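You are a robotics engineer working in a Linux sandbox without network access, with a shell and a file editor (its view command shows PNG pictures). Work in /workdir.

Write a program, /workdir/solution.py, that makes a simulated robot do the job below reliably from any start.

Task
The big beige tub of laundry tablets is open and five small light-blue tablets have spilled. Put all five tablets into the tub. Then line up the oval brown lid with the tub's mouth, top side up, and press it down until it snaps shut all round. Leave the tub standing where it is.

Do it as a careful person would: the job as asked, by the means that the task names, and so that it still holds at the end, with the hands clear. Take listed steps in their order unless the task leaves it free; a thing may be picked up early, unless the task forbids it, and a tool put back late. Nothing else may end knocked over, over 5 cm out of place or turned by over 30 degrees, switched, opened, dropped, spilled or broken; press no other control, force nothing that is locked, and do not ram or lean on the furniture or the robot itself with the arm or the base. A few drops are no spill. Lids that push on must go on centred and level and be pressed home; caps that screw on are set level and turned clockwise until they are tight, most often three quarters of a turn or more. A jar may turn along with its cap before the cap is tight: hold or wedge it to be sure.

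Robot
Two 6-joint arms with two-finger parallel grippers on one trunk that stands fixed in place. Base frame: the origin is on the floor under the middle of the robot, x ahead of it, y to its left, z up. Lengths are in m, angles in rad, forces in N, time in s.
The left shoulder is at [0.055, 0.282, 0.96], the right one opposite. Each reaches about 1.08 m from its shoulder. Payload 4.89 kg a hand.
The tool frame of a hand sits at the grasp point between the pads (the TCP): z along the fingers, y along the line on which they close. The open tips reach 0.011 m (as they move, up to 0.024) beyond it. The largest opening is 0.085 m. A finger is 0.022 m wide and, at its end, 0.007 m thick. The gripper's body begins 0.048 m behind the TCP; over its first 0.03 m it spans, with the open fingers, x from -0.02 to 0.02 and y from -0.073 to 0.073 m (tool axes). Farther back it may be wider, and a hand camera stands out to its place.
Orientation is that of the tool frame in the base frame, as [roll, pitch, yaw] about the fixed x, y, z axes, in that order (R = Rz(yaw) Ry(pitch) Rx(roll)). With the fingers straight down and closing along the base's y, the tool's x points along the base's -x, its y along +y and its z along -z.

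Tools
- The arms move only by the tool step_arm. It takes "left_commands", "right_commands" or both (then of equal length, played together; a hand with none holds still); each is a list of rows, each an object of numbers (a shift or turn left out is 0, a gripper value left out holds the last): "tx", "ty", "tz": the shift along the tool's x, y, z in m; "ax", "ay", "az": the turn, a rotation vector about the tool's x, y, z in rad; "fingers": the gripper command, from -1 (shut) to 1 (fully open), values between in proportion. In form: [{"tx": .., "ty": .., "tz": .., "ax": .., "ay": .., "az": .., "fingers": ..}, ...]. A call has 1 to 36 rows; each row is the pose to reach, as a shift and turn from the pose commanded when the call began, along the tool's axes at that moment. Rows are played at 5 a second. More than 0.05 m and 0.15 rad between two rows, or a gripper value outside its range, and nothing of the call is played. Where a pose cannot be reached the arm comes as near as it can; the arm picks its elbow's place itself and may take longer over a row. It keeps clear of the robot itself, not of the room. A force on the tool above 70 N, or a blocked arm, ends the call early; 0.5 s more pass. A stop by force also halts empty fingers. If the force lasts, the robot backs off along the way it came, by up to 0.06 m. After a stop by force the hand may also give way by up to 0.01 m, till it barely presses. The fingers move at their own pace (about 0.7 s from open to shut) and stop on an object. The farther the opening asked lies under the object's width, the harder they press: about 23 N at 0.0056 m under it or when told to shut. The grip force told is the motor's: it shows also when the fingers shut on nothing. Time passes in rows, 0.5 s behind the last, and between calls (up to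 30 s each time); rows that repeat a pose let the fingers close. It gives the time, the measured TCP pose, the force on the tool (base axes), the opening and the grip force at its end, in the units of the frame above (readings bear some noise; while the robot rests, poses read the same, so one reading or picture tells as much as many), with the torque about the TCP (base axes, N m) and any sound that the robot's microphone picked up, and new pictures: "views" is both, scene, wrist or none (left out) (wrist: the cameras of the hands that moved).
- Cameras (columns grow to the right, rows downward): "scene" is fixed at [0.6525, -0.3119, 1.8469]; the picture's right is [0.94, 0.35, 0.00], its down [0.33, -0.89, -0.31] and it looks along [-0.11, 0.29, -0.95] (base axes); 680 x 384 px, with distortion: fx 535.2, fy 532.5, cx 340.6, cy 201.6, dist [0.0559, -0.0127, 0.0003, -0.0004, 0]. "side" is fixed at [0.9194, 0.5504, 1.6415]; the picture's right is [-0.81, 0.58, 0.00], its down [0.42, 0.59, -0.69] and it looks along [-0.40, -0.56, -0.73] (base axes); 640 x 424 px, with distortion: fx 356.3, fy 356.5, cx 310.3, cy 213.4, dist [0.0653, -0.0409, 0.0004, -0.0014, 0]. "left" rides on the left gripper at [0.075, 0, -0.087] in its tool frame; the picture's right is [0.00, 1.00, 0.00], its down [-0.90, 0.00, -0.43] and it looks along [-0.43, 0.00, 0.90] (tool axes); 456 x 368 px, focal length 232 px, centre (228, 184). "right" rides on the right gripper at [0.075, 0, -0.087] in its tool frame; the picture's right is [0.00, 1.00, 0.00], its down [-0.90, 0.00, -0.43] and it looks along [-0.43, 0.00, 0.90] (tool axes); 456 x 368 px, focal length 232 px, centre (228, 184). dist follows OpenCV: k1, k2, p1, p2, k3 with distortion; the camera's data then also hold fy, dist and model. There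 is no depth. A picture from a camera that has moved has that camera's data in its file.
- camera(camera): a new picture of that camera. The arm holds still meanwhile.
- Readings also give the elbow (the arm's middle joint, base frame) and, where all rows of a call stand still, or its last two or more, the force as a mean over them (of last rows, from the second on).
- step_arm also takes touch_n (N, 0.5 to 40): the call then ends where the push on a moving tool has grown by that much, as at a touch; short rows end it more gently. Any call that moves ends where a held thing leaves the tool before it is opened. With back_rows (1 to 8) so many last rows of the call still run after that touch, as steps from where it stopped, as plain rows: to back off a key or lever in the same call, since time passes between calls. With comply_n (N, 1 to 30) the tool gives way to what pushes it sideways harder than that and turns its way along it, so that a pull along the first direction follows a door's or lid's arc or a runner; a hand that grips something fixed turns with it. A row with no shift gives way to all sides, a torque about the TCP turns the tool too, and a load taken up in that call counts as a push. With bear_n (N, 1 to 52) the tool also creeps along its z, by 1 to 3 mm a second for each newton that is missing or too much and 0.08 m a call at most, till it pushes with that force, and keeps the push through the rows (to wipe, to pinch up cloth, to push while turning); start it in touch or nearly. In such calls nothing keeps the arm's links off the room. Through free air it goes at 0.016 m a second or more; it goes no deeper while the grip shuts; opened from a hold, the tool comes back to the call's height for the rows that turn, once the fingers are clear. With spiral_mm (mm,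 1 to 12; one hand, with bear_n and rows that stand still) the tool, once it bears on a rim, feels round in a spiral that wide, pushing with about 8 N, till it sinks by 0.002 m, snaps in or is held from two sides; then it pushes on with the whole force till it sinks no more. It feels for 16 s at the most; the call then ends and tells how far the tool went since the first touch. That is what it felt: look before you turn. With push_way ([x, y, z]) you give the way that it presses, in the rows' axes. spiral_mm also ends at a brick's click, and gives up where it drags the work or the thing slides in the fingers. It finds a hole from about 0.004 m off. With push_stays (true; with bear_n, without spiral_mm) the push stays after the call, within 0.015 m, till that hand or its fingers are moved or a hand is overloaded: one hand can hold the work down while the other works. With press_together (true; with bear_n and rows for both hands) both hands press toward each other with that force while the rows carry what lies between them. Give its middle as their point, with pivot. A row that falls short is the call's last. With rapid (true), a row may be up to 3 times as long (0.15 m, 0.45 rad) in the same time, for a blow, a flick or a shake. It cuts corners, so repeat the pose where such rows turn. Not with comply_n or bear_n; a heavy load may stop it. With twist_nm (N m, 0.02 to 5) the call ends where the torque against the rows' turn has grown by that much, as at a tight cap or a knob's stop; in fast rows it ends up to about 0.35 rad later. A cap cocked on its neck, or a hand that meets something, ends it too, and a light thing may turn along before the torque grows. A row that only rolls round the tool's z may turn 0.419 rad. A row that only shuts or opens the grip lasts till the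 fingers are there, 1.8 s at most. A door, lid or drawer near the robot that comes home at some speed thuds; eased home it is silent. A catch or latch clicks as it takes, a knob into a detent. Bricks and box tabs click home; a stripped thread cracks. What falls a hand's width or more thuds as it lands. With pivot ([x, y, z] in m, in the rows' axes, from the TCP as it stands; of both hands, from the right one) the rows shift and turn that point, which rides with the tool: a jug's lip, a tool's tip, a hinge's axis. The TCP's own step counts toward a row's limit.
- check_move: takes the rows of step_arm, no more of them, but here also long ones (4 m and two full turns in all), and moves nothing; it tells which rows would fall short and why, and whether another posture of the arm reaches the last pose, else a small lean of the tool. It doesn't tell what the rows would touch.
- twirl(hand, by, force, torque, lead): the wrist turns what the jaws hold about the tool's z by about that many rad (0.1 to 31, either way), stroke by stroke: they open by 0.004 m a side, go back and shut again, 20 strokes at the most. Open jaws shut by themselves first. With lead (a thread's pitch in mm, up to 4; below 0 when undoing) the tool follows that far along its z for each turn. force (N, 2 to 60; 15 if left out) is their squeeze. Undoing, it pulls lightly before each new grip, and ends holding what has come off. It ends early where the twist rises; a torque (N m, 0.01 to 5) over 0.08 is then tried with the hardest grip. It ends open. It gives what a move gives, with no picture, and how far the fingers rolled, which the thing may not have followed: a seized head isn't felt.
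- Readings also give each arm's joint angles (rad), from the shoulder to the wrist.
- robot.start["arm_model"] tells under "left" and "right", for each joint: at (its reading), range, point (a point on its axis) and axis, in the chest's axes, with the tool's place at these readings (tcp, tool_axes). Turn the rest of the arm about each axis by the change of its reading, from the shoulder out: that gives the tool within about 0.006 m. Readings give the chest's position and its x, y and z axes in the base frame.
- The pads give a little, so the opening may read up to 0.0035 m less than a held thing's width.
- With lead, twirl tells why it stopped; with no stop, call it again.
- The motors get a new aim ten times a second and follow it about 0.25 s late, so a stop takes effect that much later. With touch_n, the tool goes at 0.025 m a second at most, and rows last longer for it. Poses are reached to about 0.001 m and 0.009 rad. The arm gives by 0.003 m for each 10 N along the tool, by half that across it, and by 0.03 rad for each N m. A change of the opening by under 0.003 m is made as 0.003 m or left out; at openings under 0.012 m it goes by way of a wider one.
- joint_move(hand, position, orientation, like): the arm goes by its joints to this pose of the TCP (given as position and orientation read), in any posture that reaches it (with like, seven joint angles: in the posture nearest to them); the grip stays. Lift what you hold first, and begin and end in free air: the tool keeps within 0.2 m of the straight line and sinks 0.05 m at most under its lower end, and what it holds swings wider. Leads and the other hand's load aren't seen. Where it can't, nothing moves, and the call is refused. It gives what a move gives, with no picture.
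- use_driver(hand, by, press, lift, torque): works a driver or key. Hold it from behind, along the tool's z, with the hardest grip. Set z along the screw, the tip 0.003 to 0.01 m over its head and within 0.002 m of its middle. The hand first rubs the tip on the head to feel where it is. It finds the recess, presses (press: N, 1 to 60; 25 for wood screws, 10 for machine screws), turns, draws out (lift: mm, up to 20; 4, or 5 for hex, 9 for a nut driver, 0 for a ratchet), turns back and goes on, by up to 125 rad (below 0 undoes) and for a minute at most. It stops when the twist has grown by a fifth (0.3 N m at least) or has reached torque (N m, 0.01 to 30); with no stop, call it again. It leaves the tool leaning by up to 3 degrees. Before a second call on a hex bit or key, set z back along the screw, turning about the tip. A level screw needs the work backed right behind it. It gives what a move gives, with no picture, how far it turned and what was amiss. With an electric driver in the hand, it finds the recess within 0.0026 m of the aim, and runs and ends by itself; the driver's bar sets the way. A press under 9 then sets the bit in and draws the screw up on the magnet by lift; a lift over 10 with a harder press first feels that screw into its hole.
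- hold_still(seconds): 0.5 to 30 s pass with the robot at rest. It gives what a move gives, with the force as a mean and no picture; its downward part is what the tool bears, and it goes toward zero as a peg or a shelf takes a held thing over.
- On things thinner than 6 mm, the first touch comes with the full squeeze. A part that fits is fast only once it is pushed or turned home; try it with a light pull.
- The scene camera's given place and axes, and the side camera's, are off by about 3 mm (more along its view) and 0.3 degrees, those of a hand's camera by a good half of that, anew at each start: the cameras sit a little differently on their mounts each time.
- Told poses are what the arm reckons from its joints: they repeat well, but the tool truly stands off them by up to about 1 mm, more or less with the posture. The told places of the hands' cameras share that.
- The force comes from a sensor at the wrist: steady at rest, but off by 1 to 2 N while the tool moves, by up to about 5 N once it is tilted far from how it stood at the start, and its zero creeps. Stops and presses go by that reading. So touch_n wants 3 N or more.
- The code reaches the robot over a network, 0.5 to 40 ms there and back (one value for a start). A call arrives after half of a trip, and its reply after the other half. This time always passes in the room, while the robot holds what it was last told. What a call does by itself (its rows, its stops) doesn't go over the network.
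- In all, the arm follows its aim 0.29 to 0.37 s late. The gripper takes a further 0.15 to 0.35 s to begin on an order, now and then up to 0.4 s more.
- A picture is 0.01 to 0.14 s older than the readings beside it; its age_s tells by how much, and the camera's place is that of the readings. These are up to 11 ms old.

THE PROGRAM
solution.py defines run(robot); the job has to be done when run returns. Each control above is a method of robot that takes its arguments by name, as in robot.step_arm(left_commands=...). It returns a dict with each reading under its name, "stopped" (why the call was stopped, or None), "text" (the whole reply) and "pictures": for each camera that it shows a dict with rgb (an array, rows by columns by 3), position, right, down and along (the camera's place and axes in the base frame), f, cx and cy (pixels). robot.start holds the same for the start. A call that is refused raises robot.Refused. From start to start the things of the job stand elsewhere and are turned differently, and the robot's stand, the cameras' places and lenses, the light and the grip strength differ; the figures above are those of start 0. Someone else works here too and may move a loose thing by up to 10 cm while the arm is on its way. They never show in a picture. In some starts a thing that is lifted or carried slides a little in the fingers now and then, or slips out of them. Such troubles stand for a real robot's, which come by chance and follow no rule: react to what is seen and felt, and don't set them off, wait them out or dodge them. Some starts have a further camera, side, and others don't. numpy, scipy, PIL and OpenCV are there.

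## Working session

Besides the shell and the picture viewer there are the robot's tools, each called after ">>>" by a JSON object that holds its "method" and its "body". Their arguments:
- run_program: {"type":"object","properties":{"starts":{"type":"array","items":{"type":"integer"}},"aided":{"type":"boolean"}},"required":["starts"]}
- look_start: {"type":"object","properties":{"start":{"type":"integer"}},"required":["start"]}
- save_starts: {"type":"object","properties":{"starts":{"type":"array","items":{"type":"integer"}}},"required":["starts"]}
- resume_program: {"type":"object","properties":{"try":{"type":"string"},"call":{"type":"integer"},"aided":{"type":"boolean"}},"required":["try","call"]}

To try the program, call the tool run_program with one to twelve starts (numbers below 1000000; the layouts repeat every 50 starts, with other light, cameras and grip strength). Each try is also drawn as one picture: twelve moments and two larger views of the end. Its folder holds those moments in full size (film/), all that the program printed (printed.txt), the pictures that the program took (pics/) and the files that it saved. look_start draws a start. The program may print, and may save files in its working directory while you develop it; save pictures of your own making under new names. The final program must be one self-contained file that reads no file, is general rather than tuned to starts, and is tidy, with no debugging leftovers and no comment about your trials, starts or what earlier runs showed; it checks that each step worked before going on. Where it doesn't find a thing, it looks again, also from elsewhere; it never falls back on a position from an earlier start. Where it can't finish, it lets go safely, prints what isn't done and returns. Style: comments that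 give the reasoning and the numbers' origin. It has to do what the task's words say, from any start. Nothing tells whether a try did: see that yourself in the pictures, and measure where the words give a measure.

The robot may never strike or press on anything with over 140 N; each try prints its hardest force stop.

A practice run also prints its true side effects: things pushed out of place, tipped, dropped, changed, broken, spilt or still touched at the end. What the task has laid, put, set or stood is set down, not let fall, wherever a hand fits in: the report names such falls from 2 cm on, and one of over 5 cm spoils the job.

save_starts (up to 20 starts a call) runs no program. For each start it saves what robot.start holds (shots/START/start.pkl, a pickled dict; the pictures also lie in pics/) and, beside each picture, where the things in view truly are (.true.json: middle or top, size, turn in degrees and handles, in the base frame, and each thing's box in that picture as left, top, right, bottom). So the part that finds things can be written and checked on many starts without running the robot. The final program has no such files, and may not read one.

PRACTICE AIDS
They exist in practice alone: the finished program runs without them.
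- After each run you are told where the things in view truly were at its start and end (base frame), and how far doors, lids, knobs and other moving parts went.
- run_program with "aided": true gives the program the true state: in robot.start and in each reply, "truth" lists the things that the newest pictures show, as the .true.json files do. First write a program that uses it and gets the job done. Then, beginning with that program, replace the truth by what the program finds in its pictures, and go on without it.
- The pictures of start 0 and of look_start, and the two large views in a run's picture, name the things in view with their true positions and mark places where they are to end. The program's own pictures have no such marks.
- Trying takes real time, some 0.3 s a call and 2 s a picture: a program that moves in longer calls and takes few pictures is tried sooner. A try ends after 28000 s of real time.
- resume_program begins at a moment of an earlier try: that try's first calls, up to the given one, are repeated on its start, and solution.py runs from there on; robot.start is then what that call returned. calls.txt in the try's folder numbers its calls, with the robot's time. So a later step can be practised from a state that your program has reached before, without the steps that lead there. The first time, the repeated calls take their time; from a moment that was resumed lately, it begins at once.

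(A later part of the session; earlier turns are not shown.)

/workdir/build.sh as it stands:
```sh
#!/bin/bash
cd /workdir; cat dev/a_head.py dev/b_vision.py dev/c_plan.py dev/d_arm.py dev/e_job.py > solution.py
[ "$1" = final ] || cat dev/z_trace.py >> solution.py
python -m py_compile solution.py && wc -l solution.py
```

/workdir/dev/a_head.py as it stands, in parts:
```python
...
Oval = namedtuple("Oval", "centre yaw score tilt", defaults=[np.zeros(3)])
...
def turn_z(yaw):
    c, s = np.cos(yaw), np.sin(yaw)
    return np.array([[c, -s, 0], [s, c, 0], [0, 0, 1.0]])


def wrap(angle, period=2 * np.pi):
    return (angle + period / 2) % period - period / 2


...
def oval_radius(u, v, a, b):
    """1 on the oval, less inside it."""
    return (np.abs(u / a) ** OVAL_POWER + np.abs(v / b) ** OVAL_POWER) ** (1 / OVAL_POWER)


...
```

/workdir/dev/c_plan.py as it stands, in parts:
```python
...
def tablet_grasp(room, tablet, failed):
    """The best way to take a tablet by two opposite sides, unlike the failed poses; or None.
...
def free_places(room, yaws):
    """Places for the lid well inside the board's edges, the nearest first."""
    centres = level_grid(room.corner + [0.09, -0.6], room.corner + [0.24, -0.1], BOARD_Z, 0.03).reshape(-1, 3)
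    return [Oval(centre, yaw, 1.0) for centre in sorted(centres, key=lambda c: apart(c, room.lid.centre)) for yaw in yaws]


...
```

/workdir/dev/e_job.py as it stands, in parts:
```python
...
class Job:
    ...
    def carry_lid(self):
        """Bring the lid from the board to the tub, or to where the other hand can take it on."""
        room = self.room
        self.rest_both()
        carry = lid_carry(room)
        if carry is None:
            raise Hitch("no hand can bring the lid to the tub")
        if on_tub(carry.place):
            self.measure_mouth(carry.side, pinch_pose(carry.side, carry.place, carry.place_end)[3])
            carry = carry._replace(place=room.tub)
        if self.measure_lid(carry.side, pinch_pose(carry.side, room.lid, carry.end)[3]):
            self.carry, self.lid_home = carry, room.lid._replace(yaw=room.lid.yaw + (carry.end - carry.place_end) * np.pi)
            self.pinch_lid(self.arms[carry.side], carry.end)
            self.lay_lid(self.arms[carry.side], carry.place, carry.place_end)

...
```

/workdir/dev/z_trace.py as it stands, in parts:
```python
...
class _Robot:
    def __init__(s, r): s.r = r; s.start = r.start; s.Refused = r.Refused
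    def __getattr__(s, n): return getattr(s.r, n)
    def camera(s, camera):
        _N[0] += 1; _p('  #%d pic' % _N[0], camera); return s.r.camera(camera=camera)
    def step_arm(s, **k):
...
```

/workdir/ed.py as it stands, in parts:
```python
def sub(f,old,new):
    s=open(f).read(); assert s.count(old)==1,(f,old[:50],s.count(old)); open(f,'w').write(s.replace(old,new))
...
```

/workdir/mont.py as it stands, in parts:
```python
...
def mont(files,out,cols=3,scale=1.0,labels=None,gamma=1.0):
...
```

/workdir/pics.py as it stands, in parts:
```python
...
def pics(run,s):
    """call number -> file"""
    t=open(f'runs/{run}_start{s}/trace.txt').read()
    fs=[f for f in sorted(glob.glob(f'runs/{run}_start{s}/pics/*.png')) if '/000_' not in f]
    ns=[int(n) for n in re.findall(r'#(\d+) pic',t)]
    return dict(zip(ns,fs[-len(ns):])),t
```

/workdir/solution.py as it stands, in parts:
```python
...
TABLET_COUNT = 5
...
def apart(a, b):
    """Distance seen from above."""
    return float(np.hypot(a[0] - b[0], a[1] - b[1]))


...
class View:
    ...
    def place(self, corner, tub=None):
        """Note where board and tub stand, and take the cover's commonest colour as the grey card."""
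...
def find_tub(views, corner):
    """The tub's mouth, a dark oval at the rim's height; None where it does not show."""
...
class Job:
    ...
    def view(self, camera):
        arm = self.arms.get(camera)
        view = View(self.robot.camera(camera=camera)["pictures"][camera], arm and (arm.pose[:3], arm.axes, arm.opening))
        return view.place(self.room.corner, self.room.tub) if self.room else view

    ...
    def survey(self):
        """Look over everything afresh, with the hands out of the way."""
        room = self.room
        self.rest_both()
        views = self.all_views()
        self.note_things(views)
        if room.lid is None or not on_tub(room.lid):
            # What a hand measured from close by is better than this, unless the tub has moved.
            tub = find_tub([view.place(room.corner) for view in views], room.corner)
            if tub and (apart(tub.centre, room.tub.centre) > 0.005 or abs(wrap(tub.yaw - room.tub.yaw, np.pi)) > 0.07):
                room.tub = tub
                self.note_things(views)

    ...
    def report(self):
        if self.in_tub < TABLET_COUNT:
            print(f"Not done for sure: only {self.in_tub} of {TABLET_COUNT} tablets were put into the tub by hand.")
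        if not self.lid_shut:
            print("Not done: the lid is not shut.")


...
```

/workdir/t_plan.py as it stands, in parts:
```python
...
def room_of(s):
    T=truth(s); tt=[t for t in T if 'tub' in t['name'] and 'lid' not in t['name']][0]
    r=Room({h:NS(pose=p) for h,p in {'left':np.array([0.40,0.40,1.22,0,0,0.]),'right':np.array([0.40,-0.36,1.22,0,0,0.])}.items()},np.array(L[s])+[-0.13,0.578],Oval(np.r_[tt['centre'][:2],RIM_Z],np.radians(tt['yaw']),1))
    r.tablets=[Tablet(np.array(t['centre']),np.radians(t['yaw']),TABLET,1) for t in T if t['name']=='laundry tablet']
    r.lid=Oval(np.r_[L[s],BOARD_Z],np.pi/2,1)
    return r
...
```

```bash
cd /workdir && for s in 58 55 56; do echo "=== $s"; grep -n -B12 -A14 '> recover' runs/025_start$s/trace.txt | cut -c1-240; done; cat pics.py mont.py
```

```text
=== 58
135-  #71 pic right
136-    find_lid O([0.697, -0.296, 0.766] y90.0 s0.88 t0.0) 0.1s
137-    fit_lid O([0.6977, -0.2999, 0.7681] y90.1 s0.84 t0.0) 0.0s
138-> pinch_lid
139-  #72 t176 r n4 [0.698, -0.233, 0.8083] [90.0, 0.1, 0.1] F [-0.5, -0.7, 0.7] w 0.0852 0.1 
140-  #73 t178 r n4 [0.6971, -0.2325, 0.7801] [90.0, 0.1, 0.1] F [-0.2, -0.6, 0.7] w 0.0852 0.1 
141-  #74 t179 r n4 [0.6978, -0.2404, 0.7801] [90.0, -0.2, -0.3] F [-0.4, 0.0, 0.4] w 0.0852 0.3 
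142-  #75 t181 r n2 [0.6978, -0.2405, 0.7804] [90.0, -0.2, -0.4] F [-1.0, -0.1, 4.4] w 0.082 20.7 
143-  #76 t182 r n2 [0.6977, -0.2405, 0.7805] [90.0, -0.2, -0.5] F [-1.1, -0.6, 3.5] w 0.082 35.0 
144-  #77 t184 r n6 [0.6972, -0.2403, 0.8046] [90.0, 0.1, -0.0] F [-0.2, 0.0, -0.5] w 0.082 34.4 
145-> lay_lid
146-  #78 t190 r n25 [0.7499, -0.264, 0.8023] [0.2, 0.1, 0.3] F [0.1, -0.1, 0.3] w 0.0604 2.0 stopped in row 25 (right hand): the held thing left the tool; the commanded pose is now the measured one
147:> recover the lid slipped out of the fingers
148-> let_go
149-  #79 t191 r n6 [0.7495, -0.264, 0.8581] [0.1, 0.1, 0.3] F [-0.1, -0.2, -0.3] w 0.0 27.2 
150-> survey
151-  #80 t195 r n14 [0.4004, -0.3599, 1.2202] [0.1, 0.1, 0.0] F [0.4, -0.6, -0.3] w 0.0 27.2 
152-  #81 t197 r n2 [0.4005, -0.36, 1.2204] [0.1, 0.0, -0.1] F [0.2, -0.3, -0.1] w 0.0852 0.1 
153-  #82 pic scene
154-  #83 pic right
155-  #84 pic left
156-  #85 pic side
157-> note_things
158-    find_tablets [] 0.3s
159-    find_tablets [] 0.5s
160-    find_tablets [] 0.3s
161-    find_tablets [] 0.3s
=== 55
131-> look_at right
132-  #70 t166 r n27 [0.7024, -0.2171, 0.851] [90.0, -0.1, 0.1] F [0.7, 0.6, -0.2] w 0.0851 0.0 
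133-  #71 pic right
134-    find_lid O([0.7, -0.245, 0.766] y90.0 s0.86 t0.0) 0.1s
135-    fit_lid O([0.7008, -0.2484, 0.7658] y90.1 s0.88 t0.0) 0.0s
136-> pinch_lid
137-  #72 t168 r n4 [0.7006, -0.1805, 0.8083] [90.0, -0.1, 0.0] F [1.2, 0.1, -0.3] w 0.0851 0.1 
138-  #73 t170 r n4 [0.7012, -0.1813, 0.7797] [90.0, 0.4, -0.1] F [0.5, -0.1, 0.2] w 0.0851 0.1 
139-  #74 t171 r n4 [0.7012, -0.1887, 0.7799] [90.0, -0.1, 0.0] F [0.8, 0.9, -0.7] w 0.0851 0.1 
140-  #75 t172 r n2 [0.7012, -0.1888, 0.7802] [90.0, -0.1, 0.4] F [0.9, 0.4, 0.0] w 0.0819 16.8 
141-  #76 t174 r n2 [0.7011, -0.1888, 0.7803] [90.0, -0.2, 0.5] F [0.7, 0.2, -0.8] w 0.0819 35.5 
142-  #77 t175 r n6 [0.7008, -0.1888, 0.8037] [90.0, 0.1, -0.1] F [1.6, 0.7, -1.2] w 0.0512 1.7 stopped in row 5 (right hand): the held thing left the tool; the commanded pose is now the measured one
143:> recover the lid slipped out of the fingers
144-> let_go
145-  #78 t177 r n6 [0.7001, -0.1887, 0.8598] [90.0, 0.3, -0.1] F [0.6, 1.1, -1.2] w 0.0 30.4 
146-> survey
147-  #79 t181 r n14 [0.4015, -0.3603, 1.2203] [-0.2, 0.0, 0.2] F [1.0, 0.1, -0.7] w 0.0 30.6 
148-  #80 t182 r n2 [0.4016, -0.3602, 1.2203] [-0.1, -0.1, 0.2] F [1.2, 0.3, -0.8] w 0.0848 0.0 
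149-  #81 pic scene
150-  #82 pic right
151-  #83 pic left
152-  #84 pic side
153-> note_things
154-    find_tablets [] 0.4s
155-    find_tablets [] 0.5s
156-    find_tablets [] 0.3s
157-    find_tablets [] 0.3s
=== 56
20-> take_tablet
21-  #7 t11 l n2 [0.3999, 0.3998, 1.2198] [0.0, -0.0, 0.0] F [0.1, 0.3, -0.2] w 0.0524 0.0 
22-  #8 t15 l n13 [0.6111, 0.2473, 0.8629] [-54.0, -0.2, 0.2] F [-0.7, 0.1, 0.3] w 0.0524 0.0 
23-  #9 pic left
24-    find_tablets [T([0.608, 0.247] y20 h18 s0.81), T([0.608, 0.183] y16 h28 s0.38)] 1.1s
25-    tablet_grasp G(left m0.020 [0.608, 0.247, 0.791, -1.222, 0.0, -0.0] o0.062 w0.038) 0.1s
26-  #10 t18 l n2 [0.6112, 0.2476, 0.8631] [-54.0, 0.0, 0.1] F [-0.7, 0.0, 0.3] w 0.0624 0.0 
27-  #11 t22 l n14 [0.6082, 0.2466, 0.7913] [-70.0, -0.0, -0.2] F [0.3, -0.3, 0.2] w 0.0624 0.0 
28-  #12 t24 l n2 [0.6083, 0.2466, 0.7914] [-70.0, -0.0, -0.2] F [0.1, -0.2, 0.6] w 0.038 26.1 
29-  #13 t26 l n8 [0.6075, 0.2471, 0.8673] [-70.0, -0.0, -0.2] F [0.4, -0.2, -0.6] w 0.038 25.9 
30-> put_in_tub
31-  #14 t28 l n14 [0.7078, 0.1214, 0.9982] [-88.5, -0.1, 0.5] F [-0.1, 0.4, 0.5] w 0.0 18.3 stopped in row 6 (left hand): the held thing left the tool; the commanded pose is now the measured one
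32:> recover the tablet slipped out of the fingers
33-> let_go
34-> survey
35-  #15 t32 l n14 [0.4001, 0.4003, 1.2189] [-0.1, -0.1, -0.1] F [0.0, -0.2, 0.0] w 0.0 18.6 
36-  #16 t34 l n2 [0.4002, 0.4003, 1.219] [-0.1, -0.1, -0.0] F [0.2, -0.6, 0.1] w 0.0853 0.0 
37-  #17 pic scene
38-  #18 pic right
39-  #19 pic left
40-  #20 pic side
41-> note_things
42-    find_tablets [T([0.893, 0.194] y140 h18 s0.73), T([0.613, 0.185] y14 h18 s0.47), T([0.827, 0.215] y132 h18 s0.43), T([0.691, 0.179] y22 h18 s0.34), T([0.758, 0.232] y130 h18 s0.34)] 1.2s
43-    find_tablets [T([0.603, 0.178] y28 h18 s0.39)] 0.7s
44-    find_tablets [T([0.885, 0.195] y150 h18 s0.50), T([0.608, 0.185] y12 h18 s0.40)] 1.2s
45-    find_tablets [T([0.886, 0.193] y142 h18 s0.55), T([0.818, 0.215] y328 h38 s0.44), T([0.747, 0.233] y314 h38 s0.42), T([0.607, 0.183] y22 h18 s0.42), T([0.689, 0.178] y12 h38 s0.34)] 1.1s
46-    find_lid O([0.699, -0.3, 0.766] y84.0 s0.75 t0.0) 0.4s
--
100-  #53 t126 l n2 [0.7698, -0.0203, 0.928] [67.6, 0.1, 0.2] F [-0.8, -0.3, 0.5] w 0.0404 0.0  heard: thud
101-  #54 t128 l n7 [0.7696, -0.0196, 1.0379] [67.6, -0.2, -0.5] F [-0.1, -0.1, 0.7] w 0.0404 0.0 
102-    tablet_grasp G(left m0.021 [0.819, 0.212, 0.792, 2.304, -0.0, 0.0] o0.052 w0.028) 0.1s
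103-> take_tablet
104-  #55 t129 l n2 [0.7696, -0.0196, 1.038] [67.6, -0.2, -0.5] F [-0.2, 0.0, 0.3] w 0.0524 0.1 
105-  #56 t133 l n15 [0.8192, 0.2128, 0.863] [132.2, 0.1, 0.3] F [-0.1, -0.3, 0.4] w 0.0524 0.1 
106-  #57 pic left
107-    find_tablets [T([0.819, 0.214] y130 h18 s0.82)] 0.7s
108-    tablet_grasp G(left m0.023 [0.819, 0.214, 0.792, 2.269, -0.0, 0.0] o0.052 w0.028) 0.1s
109-  #58 t138 l n7 [0.8182, 0.2137, 0.7931] [129.8, 0.1, 0.2] F [0.2, -0.3, 0.1] w 0.052 0.1 
110-  #59 t140 l n2 [0.8182, 0.2137, 0.7931] [129.8, 0.1, 0.2] F [-0.2, -0.7, 0.5] w 0.0281 25.8 
111-  #60 t141 l n8 [0.8184, 0.2138, 0.8627] [130.3, -0.3, -0.4] F [0.0, 0.4, 0.2] w 0.0 18.6 stopped in row 7 (left hand): the held thing left the tool; the commanded pose is now the measured one
112:> recover the tablet slipped out of the fingers
113-> let_go
114-> survey
115-  #61 t146 l n19 [0.3999, 0.3997, 1.2197] [-0.1, 0.2, -0.1] F [0.6, 0.2, 0.4] w 0.0 18.2 
116-  #62 t148 l n2 [0.3996, 0.3996, 1.2196] [-0.1, 0.2, -0.1] F [0.1, 0.2, 0.5] w 0.0848 0.0 
117-  #63 pic scene
118-  #64 pic right
119-  #65 pic left
120-  #66 pic side
121-> note_things
122-    find_tablets [T([0.826, 0.214] y136 h18 s0.42)] 0.6s
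123-    find_tablets [] 0.5s
124-    find_tablets [] 0.7s
125-    find_tablets [T([0.817, 0.214] y330 h38 s0.44), T([0.689, 0.178] y12 h38 s0.34)] 0.6s
126-    find_lid O([0.699, -0.3, 0.766] y84.0 s0.75 t0.0) 0.4s
import re,glob
def pics(run,s):
    """call number -> file"""
    t=open(f'runs/{run}_start{s}/trace.txt').read()
    fs=[f for f in sorted(glob.glob(f'runs/{run}_start{s}/pics/*.png')) if '/000_' not in f]
    ns=[int(n) for n in re.findall(r'#(\d+) pic',t)]
    return dict(zip(ns,fs[-len(ns):])),t
import cv2,numpy as np,sys
def mont(files,out,cols=3,scale=1.0,labels=None,gamma=1.0):
    ims=[]
    for i,f in enumerate(files):
        im=cv2.imread(f) if isinstance(f,str) else f
        if gamma!=1: im=(255*(im/255.)**gamma).astype(np.uint8)
        im=cv2.resize(im,None,fx=scale,fy=scale,interpolation=cv2.INTER_CUBIC if scale>1 else cv2.INTER_AREA)
        if labels: cv2.putText(im,str(labels[i]),(4,16),0,0.55,(0,255,255),1)
        ims.append(im)
    h=max(i.shape[0] for i in ims);w=max(i.shape[1] for i in ims)
    rows=(len(ims)+cols-1)//cols
    M=np.zeros((rows*h,cols*w,3),np.uint8)
    for i,im in enumerate(ims): M[i//cols*h:i//cols*h+im.shape[0],i%cols*w:i%cols*w+im.shape[1]]=im
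    cv2.imwrite(out,M)
```

```bash
cd /workdir && for s in 67 69 70; do echo "=== $s"; grep -A22 '> recover' runs/025_start$s/trace.txt | grep -E 'find_tablets|tablet_grasp' | cut -c1-260; done
python - <<'E'
from pics import pics
from mont import mont
fs=[];ls=[]
for s,a,b in ((67,9,18),(69,53,63),(70,32,41)):
    P,t=pics('025',s)
    fs+= [P[a],P[b]]; ls+=[f'{s} #{a}',f'{s} #{b}']
mont(fs,'m.png',cols=2,labels=ls)
E
```

```text
=== 67
    find_tablets [T([0.809, 0.102] y90 h18 s0.70), T([0.573, 0.068] y54 h18 s0.68), T([0.792, 0.183] y18 h18 s0.58), T([0.71, 0.213] y22 h18 s0.56), T([0.653, 0.165] y84 h18 s0.43)] 1.2s
    find_tablets [T([0.573, 0.071] y58 h18 s0.60)] 0.8s
    find_tablets [T([0.575, 0.073] y50 h18 s0.56), T([0.794, 0.181] y110 h18 s0.36)] 1.0s
    find_tablets [T([0.577, 0.074] y46 h18 s0.53), T([0.796, 0.19] y14 h18 s0.45), T([0.713, 0.221] y0 h18 s0.41)] 1.2s
    tablet_grasp G(left m0.019 [0.71, 0.213, 0.792, 0.384, 0.0, 0.0] o0.052 w0.028) 0.1s
=== 69
    find_tablets [T([0.81, 0.038] y156 h18 s0.85)] 0.5s
    find_tablets [] 0.3s
    find_tablets [] 0.3s
    find_tablets [T([0.819, 0.046] y152 h18 s0.66)] 0.5s
    find_tablets [T([0.81, 0.038] y156 h18 s0.85)] 0.5s
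    find_tablets [] 0.3s
    find_tablets [] 0.3s
=== 70
    find_tablets [T([0.609, 0.103] y84 h18 s0.66), T([0.778, 0.306] y38 h18 s0.55), T([0.719, 0.17] y20 h18 s0.51)] 0.8s
    find_tablets [T([0.609, 0.095] y72 h18 s0.46)] 0.6s
    find_tablets [T([0.612, 0.103] y78 h18 s0.52)] 0.6s
    find_tablets [T([0.612, 0.092] y90 h18 s0.49), T([0.781, 0.292] y50 h18 s0.40), T([0.722, 0.158] y42 h18 s0.37)] 0.8s
    tablet_grasp G(left m0.019 [0.778, 0.306, 0.792, 0.663, 0.0, 0.0] o0.052 w0.028) 0.1s
```

View /workdir/m.png

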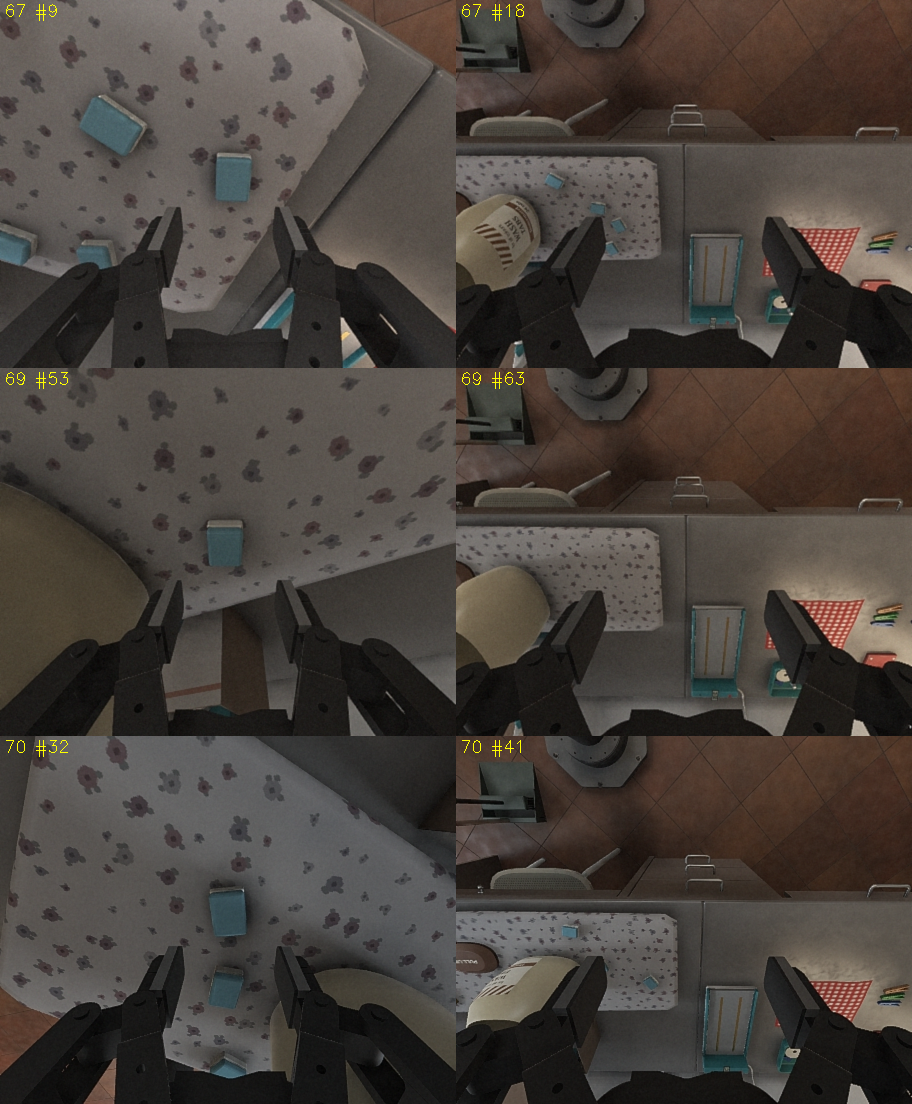

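```bash
cd /workdir && grep -A50 '> recover' runs/025_start69/trace.txt | cut -c1-200; ls runs/025_start69/film; cat t_fine.py | head -50
```

```text
> recover the fingers missed a tablet
> let_go
  #58 t142 l n6 [0.7297, 0.1109, 0.8456] [-24.3, 23.7, -10.2] F [1.4, 0.0, 0.7] w 0.052 0.0 
> survey
  #59 t146 l n16 [0.4009, 0.4001, 1.2195] [0.1, -0.1, -0.4] F [0.1, -0.9, -1.1] w 0.052 0.0 
  #60 t147 l n2 [0.4008, 0.4003, 1.2195] [-0.0, -0.1, -0.4] F [-0.2, -0.6, -0.4] w 0.0848 0.0 
  #61 pic scene
  #62 pic right
  #63 pic left
  #64 pic side
> note_things
    find_tablets [T([0.81, 0.038] y156 h18 s0.85)] 0.5s
    find_tablets [] 0.3s
    find_tablets [] 0.3s
    find_tablets [T([0.819, 0.046] y152 h18 s0.66)] 0.5s
    find_lid O([0.642, -0.249, 0.766] y90.0 s0.73 t0.0) 0.4s
    fit_mouth O([0.6981, -0.0599, 0.9779] y12.9 s0.62 t0.0) 0.0s
    fit_mouth O([0.6981, -0.0599, 0.9777] y12.8 s0.63 t0.0) 0.0s
    find_tub O([0.6981, -0.0599, 0.9777] y12.8 s0.63 t0.0) 0.4s
> note_things
    find_tablets [T([0.81, 0.038] y156 h18 s0.85)] 0.5s
    find_tablets [] 0.3s
    find_tablets [] 0.3s
    find_tablets [T([0.819, 0.046] y152 h18 s0.65)] 0.5s
    find_lid O([0.642, -0.249, 0.766] y90.0 s0.76 t0.0) 0.4s
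    tablet_grasp G(left m0.003 [0.813, 0.058, 0.791, 1.402, -0.125, -1.007] o0.062 w0.038) 1.9s
> take_tablet
  #65 t156 l n2 [0.4008, 0.4003, 1.2195] [-0.0, -0.1, -0.4] F [-0.4, -0.3, -0.3] w 0.0619 0.1 
  #66 t161 l n20 [0.8204, 0.1193, 0.8271] [80.4, -7.3, -57.5] F [0.6, 3.1, -3.0] w 0.0619 0.0 
  #67 pic left
    find_tablets [T([0.818, 0.047] y160 h18 s0.66)] 0.7s
    tablet_grasp G(left m0.011 [0.82, 0.05, 0.799, -0.165, -0.201, -0.151] o0.052 w0.028) 2.0s
  #68 t165 l n2 [0.8203, 0.1193, 0.8269] [80.3, -7.3, -57.5] F [0.4, 2.7, -3.3] w 0.052 0.1 
  #69 t173 l n36 [0.8339, 0.0603, 0.8676] [-9.4, -11.5, -8.7] F [-0.4, 0.6, -1.5] w 0.052 0.0 
  #70 t176 l n7 [0.8211, 0.0504, 0.7985] [-9.4, -11.5, -8.7] F [0.2, 0.5, -1.0] w 0.052 0.0 
  #71 t178 l n2 [0.8211, 0.0504, 0.7988] [-9.4, -11.5, -8.7] F [0.5, 0.8, -0.5] w 0.0293 24.6 
  #72 t180 l n8 [0.8338, 0.0599, 0.8724] [-9.4, -11.5, -8.7] F [0.3, 0.5, -2.1] w 0.0293 24.3 
> put_in_tub
  #73 t186 l n23 [0.6972, -0.06, 1.0379] [-77.5, 0.2, 0.0] F [0.1, 0.4, -1.2] w 0.0293 25.2 
  #74 pic left
    fit_mouth O([0.7082, -0.0574, 0.9776] y12.5 s0.82 t0.0) 0.0s
  #75 t192 l n12 [0.7087, -0.0565, 0.9273] [-77.4, 0.2, 0.0] F [0.2, 0.4, 0.0] w 0.0293 24.6 
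  #76 t193 l n2 [0.7088, -0.0564, 0.9274] [-77.4, -0.3, 0.0] F [0.5, 0.5, 0.7] w 0.0413 0.0 
  #77 t195 l n7 [0.7069, -0.0576, 1.0376] [-77.4, 0.1, 0.0] F [0.3, -0.4, -0.5] w 0.0413 0.2 
> survey
  #78 t199 l n16 [0.4003, 0.4008, 1.218] [-0.1, 0.1, 0.0] F [0.6, -0.7, -0.7] w 0.0413 0.1 
  #79 t201 l n2 [0.4008, 0.401, 1.2177] [-0.1, 0.2, -0.1] F [-1.0, -0.2, -0.5] w 0.0852 0.1 
  #80 pic scene
  #81 pic right
  #82 pic left
  #83 pic side
00_0s.png
01_19s.png
02_42s.png
03_59s.png
04_83s.png
05_104s.png
06_131s.png
07_147s.png
08_176s.png
09_201s.png
10_240s.png
11_282s.png
from t_plan import *
from geo import loadpic
from mont import mont
import glob
def hv(f,w):
    p=loadpic(f); x=-0.4298*p['along']-0.9029*p['down']; z=0.9029*p['along']-0.4298*p['down']; R=np.column_stack([x,p['right'],z])
    return View(p,(p['position']-R@CAMERA,R,w)),p
def show(p,v,pts):
    im=cv2.resize((255*(p['rgb'][...,::-1]/255.)**0.6).astype(np.uint8),None,fx=1.4,fy=1.4,interpolation=cv2.INTER_CUBIC)
    for q,s in zip((v.project(pts)+0.5)*1.4-0.5,v.shows(pts)): cv2.circle(im,tuple(np.round(q*16).astype(int)),12,(0,255,0) if s else (0,0,255),-1,shift=4)
    return im
def boxpts(t):
    e=np.linspace(-.5,.5,9); P=[(a,b,.5) for a in e for b in(-.5,.5)]+[(b,a,.5) for a in e for b in(-.5,.5)]
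    return np.array(P)*t.size@turn_z(t.yaw).T+t.centre
if __name__=='__main__':
    r=room_of(0); ims=[]
    for n,w in((5,.05),(13,.028),(24,.05),(27,.028)):
        v,p=hv(f'runs/007_start0/pics/{n:03d}_left.png',w); v.balance(r.corner,r.tub); t0=time.time()
        T=[fit_tablet(v,s,BOARD_Z,r.tub) for s in blue_spots(v,r.corner+[-0.03,-0.85],r.corner+[0.5,0.2],BOARD_Z+0.012,r.tub)]
        print(n,v.hand[0].round(3),[(t.centre.round(4).tolist(),round(np.degrees(t.yaw)),t.size,round(t.score,2)) for t in T],round(time.time()-t0,1))
        ims.append(show(p,v,np.concatenate([boxpts(t) for t in T])))
    for n,w,c in((49,.079,(0.621,-0.023,1.015)),(51,.079,(0.621,-0.024,0.986)),(56,.085,(0.621,-0.024,0.98)),(58,.085,(0.621,-0.024,0.98)),(91,.085,(0.621,-0.024,0.978))):
        v,p=hv(f'runs/007_start0/pics/{n:03d}_right.png',w)
        for off in((0,0,0),(0.004,-0.003,0.002)):
            l,tilt=fit_outline([v],oval_points(LID,SKIRT_H),np.array(c)+off,np.radians(88),bluer_outside,np.array([.01,.01,.004,.2,.04,.04]),(0.010,0.004,0.0015,0.001))
            print(n,v.hand[0].round(4),l.centre.round(4),round(np.degrees(l.yaw),1),round(l.score,2),round(np.degrees(tilt),1))
        ims.append(show(p,v,oval_points(LID,SKIRT_H)@turn_z(l.yaw).T+l.centre))
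    mont(ims,'v/fine.png',3,1)
```

```bash
cd /workdir && cat t_plan.py; cat t_flip.py | head -40; nproc; cat ed.py
```

```text
import sys,time
from types import SimpleNamespace as NS
from geo import load,truth,pickle
exec(''.join(open('dev/'+f).read() for f in('a_head.py','b_vision.py','c_plan.py')))
L=pickle.load(open('lids.pkl','rb'))
def room_of(s):
    T=truth(s); tt=[t for t in T if 'tub' in t['name'] and 'lid' not in t['name']][0]
    r=Room({h:NS(pose=p) for h,p in {'left':np.array([0.40,0.40,1.22,0,0,0.]),'right':np.array([0.40,-0.36,1.22,0,0,0.])}.items()},np.array(L[s])+[-0.13,0.578],Oval(np.r_[tt['centre'][:2],RIM_Z],np.radians(tt['yaw']),1))
    r.tablets=[Tablet(np.array(t['centre']),np.radians(t['yaw']),TABLET,1) for t in T if t['name']=='laundry tablet']
    r.lid=Oval(np.r_[L[s],BOARD_Z],np.pi/2,1)
    return r
if __name__=='__main__':
  d=load(0)
  for h in BASES:
    p=pose_of(h,np.array(d[h+'_position']),Rotation.from_euler('xyz',d[h+'_orientation']).as_matrix())
    m,r,ir=arm_balls(h,p[None],0.085); print(p.round(3),m[0,7].round(4),d[h+'_elbow'],ir,wrist_of(h,p)[4],d[h+'_joint angles'][6])
  for s in range(50):
    r=room_of(s); out=[]; t0=time.time()
    for t in r.tablets:
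        g=tablet_grasp(r,t,[])
        if not g: out.append('NONE %s'%t.centre[:2]); continue
        m=r.margins(g.side,g.pose[None],g.opening,reaching_for=t)[0]
        home=r.arms[g.side].pose; pre=shifted(g.pose,STAND_OFF); w1=r.route(g.side,pre,g.opening); r.arms[g.side].pose=pre
        R=release_poses(r,g.side,g.width+0.012); keep=r.tablets; r.tablets=[x for x in keep if x is not t]; w2=r.route(g.side,R[0],g.width,'tablet'); r.tablets=keep; r.arms[g.side].pose=home
        if w1 is None or w2 is None: out.append('NOROUTE%d%d'%(w1 is None,w2 is None))
        l=np.degrees(turn_z(g.pose[3])[:2,:2].T@g.pose[4:])
        out.append('%s%d/%d,%d,%d m%d o%d'%(g.side[0],g.width*1000,round(l[0]),round(l[1]),round(np.degrees(wrap(g.pose[3]-t.yaw,np.pi/2))),m*1000,(g.opening-g.width)*1000+.5))
    t1=time.time()-t0
    rel=[]
    for h in BASES:
        R=release_poses(r,h,0.04); rel.append('%s d%d l%d'%(h[0],(RIM_Z-R[1][2])*1000,np.degrees(np.hypot(*R[1][4:]))) if R else h[0]+' none')
    print(s,' | '.join(out),rel,'%.1f'%t1)
from t_plan import *
rng=np.random.default_rng(1); res=[]
for k in range(100):
    s=rng.integers(50); r=room_of(s); r.tablets=[]
    c=r.lid.centre+[rng.normal()*.05,rng.uniform(-.05,.15),0]; lid=Oval(c,rng.uniform(0,np.pi),1)
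    P=oval_points(LID)@turn_z(lid.yaw).T+c; q=(P-r.tub.centre)@turn_z(r.tub.yaw)
    if oval_radius(q[:,0],q[:,1],0.094,0.063).min()<1 or not .02<c[0]-r.corner[0]<.31: continue
    r.lid=lid; t0=time.time(); t=lid_turn(r); t1=time.time(); cy=lid_carry(r)
    ok=None
    if t:
        side,end,lean,goal=t; p=pinch_pose(side,lid,end,lean)
        a=r.route(side,p+CLEAR_OF_LID*outward(p)+0.028*UP,OPEN) is not None
        r.arms[side].pose=p+0.025*UP; r.lid=None
        ok=(a,r.route(side,goal+0.025*UP,0.083,'slanting lid' if lean else 'lid') is not None)
    res.append((t and (t[0][0],t[2]),ok,cy and on_tub(cy.place)))
    if not t or ok!=(True,True) or not cy: print(s,c.round(3),round(np.degrees(lid.yaw)),res[-1],round(t1-t0,1),round(time.time()-t1,1))
from collections import Counter
print(Counter(res))
2
def sub(f,old,new):
    s=open(f).read(); assert s.count(old)==1,(f,old[:50],s.count(old)); open(f,'w').write(s.replace(old,new))
def between(f,a,b,new):
    s=open(f).read(); i=s.index(a); j=s.index(b,i) if b else len(s); open(f,'w').write(s[:i]+new+s[j:])
A,B,C,D,E=['dev/'+f for f in ('a_head.py','b_vision.py','c_plan.py','d_arm.py','e_job.py')]
```

```bash
cd /workdir && cat > t_mc.py <<'E'
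from t_plan import *
rng=np.random.default_rng(int(sys.argv[1])); n=0; bad=0; t0=time.time()
while time.time()-t0<400:
    s=rng.integers(50); r=room_of(s); t=r.tablets[rng.integers(5)]
    a=rng.uniform(0,2*np.pi); c=t.centre+rng.uniform(.05,.1)*np.array([np.cos(a),np.sin(a),0])
    if not (.025<c[0]-r.corner[0]<.31 and r.corner[1]-c[1]>.025): continue
    P=np.array([[i*.019,j*.014,0] for i in(-1,0,1) for j in(-1,0,1)])@turn_z(t.yaw).T+c; q=(P-r.tub.centre)@turn_z(r.tub.yaw)
    rad=oval_radius(q[:,0],q[:,1],0.092,0.062).min()
    if rad<1: continue
    t=t._replace(centre=c); r.tablets=[t]; n+=1
    g=tablet_grasp(r,t,[])
    belly=(oval_radius(q[:,0],q[:,1],0.108,0.073).min()-1)*0.09
    if g is None:
        bad+=1; print(s,c.round(3),'tub',r.tub.centre[:2].round(3),round(np.degrees(r.tub.yaw)),'in tub frame',q[4,:2].round(3),'yaw',round(np.degrees(wrap(t.yaw-r.tub.yaw,np.pi))),'belly gap %.3f'%belly,flush=True)
print(n,bad)
E
(OMP_NUM_THREADS=1 python t_mc.py 1 > mc1.txt &  OMP_NUM_THREADS=1 python t_mc.py 2 > mc2.txt; wait); cat mc1.txt mc2.txt | cut -c1-170
```

```text
9 [0.786 0.016 0.775] tub [0.7  0.01] -90 in tub frame [-0.006  0.086] yaw 3 belly gap -0.002
37 [ 0.837 -0.029  0.775] tub [0.733 0.002] 123 in tub frame [-0.083 -0.07 ] yaw -37 belly gap -0.002
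14 [ 0.88  -0.069  0.775] tub [ 0.75 -0.04] -90 in tub frame [0.029 0.13 ] yaw -44 belly gap 0.042
2372 3
21 [0.921 0.028 0.775] tub [0.76  0.055] -3 in tub frame [ 0.162 -0.018] yaw 42 belly gap 0.026
35 [ 0.805 -0.037  0.775] tub [0.7  0.01] -90 in tub frame [0.047 0.105] yaw 29 belly gap 0.014
35 [ 0.789 -0.023  0.775] tub [0.7  0.01] -90 in tub frame [0.033 0.089] yaw 29 belly gap -0.006
2276 3
```

```bash
cd /workdir && python - <<'E'
from pics import pics
from mont import mont
import re
fs=[];ls=[]
for s in (52,58,59,67,68,69,70,71,55):
    P,t=pics('025',s)
    i=t.rindex('> lay_lid'); n=int(re.search(r'#(\d+) pic',t[i:]).group(1))
    fs.append(P[n]); ls.append(f'{s} #{n}')
mont(fs,'m.png',cols=3,labels=ls,scale=0.9)
E
```

```text
(no output)
```

View /workdir/m.png

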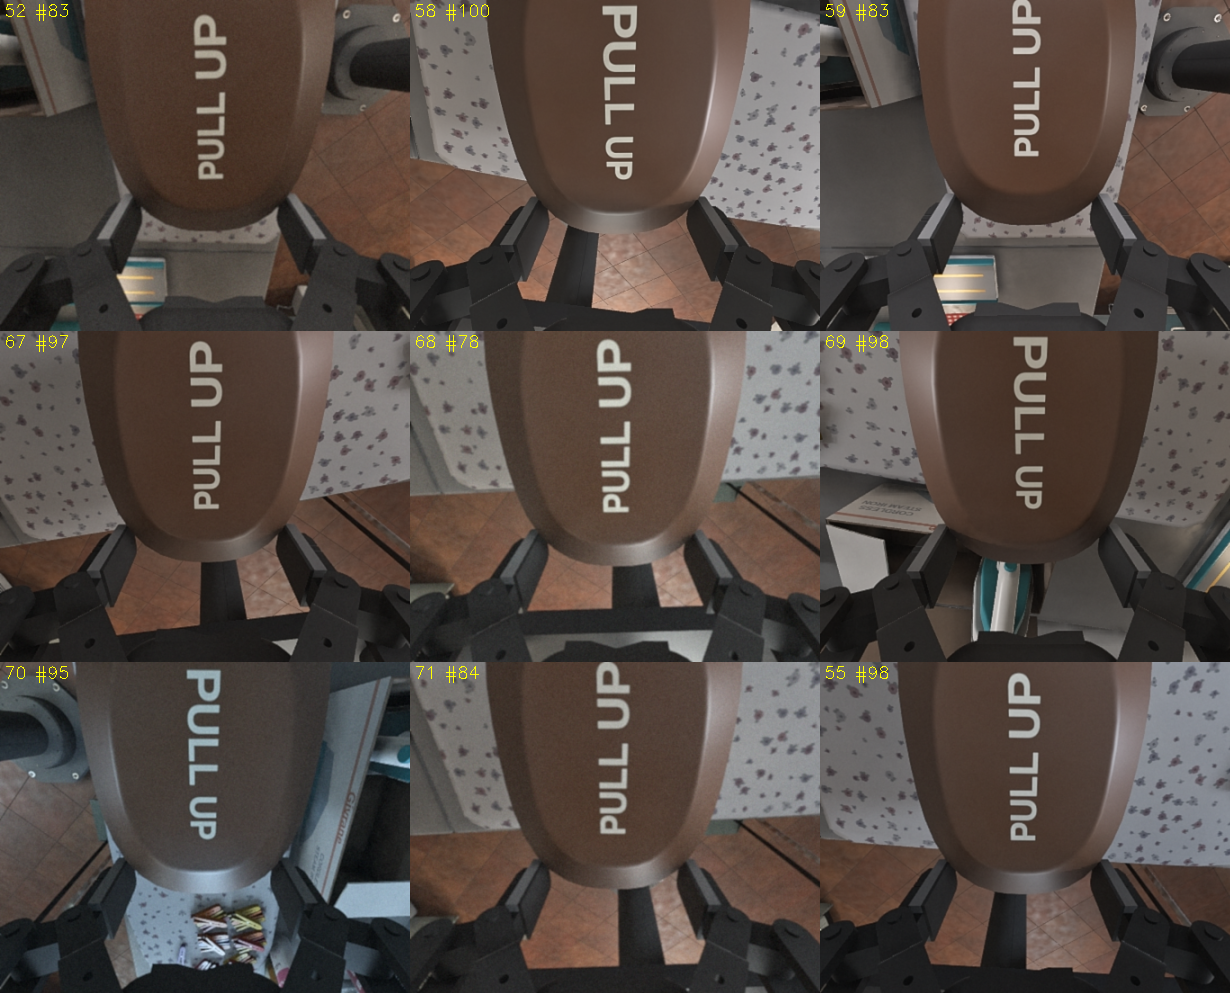

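```bash
cd /workdir && cp -r dev dev_bak3 && cat > p4.py <<'E'
from ed import *
sub(E,'''            # What a hand measured from close by is better than this, unless the tub has moved.
            tub = find_tub([view.place(room.corner) for view in views], room.corner)
            if tub and (apart(tub.centre, room.tub.centre) > 0.005 or abs(wrap(tub.yaw - room.tub.yaw, np.pi)) > 0.07):
''','''            # Wide views are off by up to 0.012, so they overrule a near look only if the tub has moved.
            tub = find_tub([view.place(room.corner) for view in views], room.corner)
            if tub and (apart(tub.centre, room.tub.centre) > 0.015 or abs(wrap(tub.yaw - room.tub.yaw, np.pi)) > 0.15):
''')
sub(E,'''            print(f"Not done for sure: only {self.in_tub} of {TABLET_COUNT} tablets were put into the tub by hand.")
''','''            print(f"Not done, or not seen to be: {TABLET_COUNT - self.in_tub} of the tablets were not put into the tub.")
''')
E
python p4.py; ./build.sh final; awk 'length>120{print FILENAME":"FNR": "length}' dev/[a-e]_*.py; python -m pyflakes solution.py 2>&1 | head; for r in runs/02[015]_start*; do echo -n "$(basename $r):$(grep -c 'pic side' $r/trace.txt) "; done
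```

```text
1410 solution.py
dev/c_plan.py:327: 122
dev/e_job.py:268: 122
dev/e_job.py:435: 121
python3.13: No module named pyflakes
020_start0:3 020_start11:2 020_start12:2 020_start23:2 020_start3:3 020_start31:4 020_start37:5 020_start43:2 021_start10:2 021_start13:5 021_start14:2 021_start15:2 021_start16:2 021_start32:2 021_start34:2 021_start35:4 021_start4:4 021_start5:10 021_start6:12 021_start7:2 025_start52:2 025_start55:3 025_start56:4 025_start58:3 025_start59:2 025_start67:3 025_start68:2 025_start69:3 025_start70:3 025_start71:2 
```

```bash
cd /workdir && for d in shots/*; do ls $d/pics | grep -q side || echo -n "$(basename $d) "; done; echo; ls shots | wc -l; ls runs | tr '\n' ' '; ls *.py
```

```text
50
002_start1 005_start0 006_start0 007_start0 008_start0 009_start0 010_start0 011_start0 011_start1 012_start1 013_start1 014_start1 015_start1 016_start1 017_start0 017_start2 017_start22 017_start3 017_start8 017_start9 018_start3 019_start3 020_start0 020_start11 020_start12 020_start23 020_start3 020_start31 020_start37 020_start43 021_start10 021_start13 021_start14 021_start15 021_start16 021_start32 021_start34 021_start35 021_start4 021_start5 021_start6 021_start7 022_start3 023_start1 024_start1 025_start52 025_start55 025_start56 025_start58 025_start59 025_start67 025_start68 025_start69 025_start70 025_start71 col.py
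ed.py
geo.py
meas.py
meas2.py
mont.py
p1.py
p2.py
p3.py
p4.py
pics.py
solution.py
summ.py
t_boxes.py
t_coarse.py
t_draw.py
t_fine.py
t_fine2.py
t_fine3.py
t_flip.py
t_h.py
t_hard.py
t_in.py
t_lid.py
t_mc.py
t_plan.py
t_press.py
t_tilt.py
```

```bash
cd /workdir && cat > p5.py <<'E'
from ed import *
sub(C,'''    return [Oval(centre, yaw, 1.0) for centre in sorted(centres, key=lambda c: apart(c, room.lid.centre)) for yaw in yaws]
''','''    nearest_first = sorted(centres, key=lambda centre: apart(centre, room.lid.centre))
    return [Oval(centre, yaw, 1.0) for centre in nearest_first for yaw in yaws]
''')
sub(E,'''            self.carry, self.lid_home = carry, room.lid._replace(yaw=room.lid.yaw + (carry.end - carry.place_end) * np.pi)
''','''            self.carry = carry
            self.lid_home = room.lid._replace(yaw=room.lid.yaw + (carry.end - carry.place_end) * np.pi)
''')
sub(E,'''            print(f"Not done, or not seen to be: {TABLET_COUNT - self.in_tub} of the tablets were not put into the tub.")
''','''            print(f"Not done for certain: only {self.in_tub} of {TABLET_COUNT} tablets are known to be in the tub.")
''')
sub('dev/z_trace.py','''    def __init__(s, r): s.r = r; s.start = r.start; s.Refused = r.Refused
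''','''    def __init__(s, r):
        s.r = r; s.start = dict(r.start); s.Refused = r.Refused
        s.start['pictures'] = {k: v for k, v in r.start['pictures'].items() if k != 'side'}
''')
E
python p5.py; ./build.sh
```

```text
1457 solution.py
```

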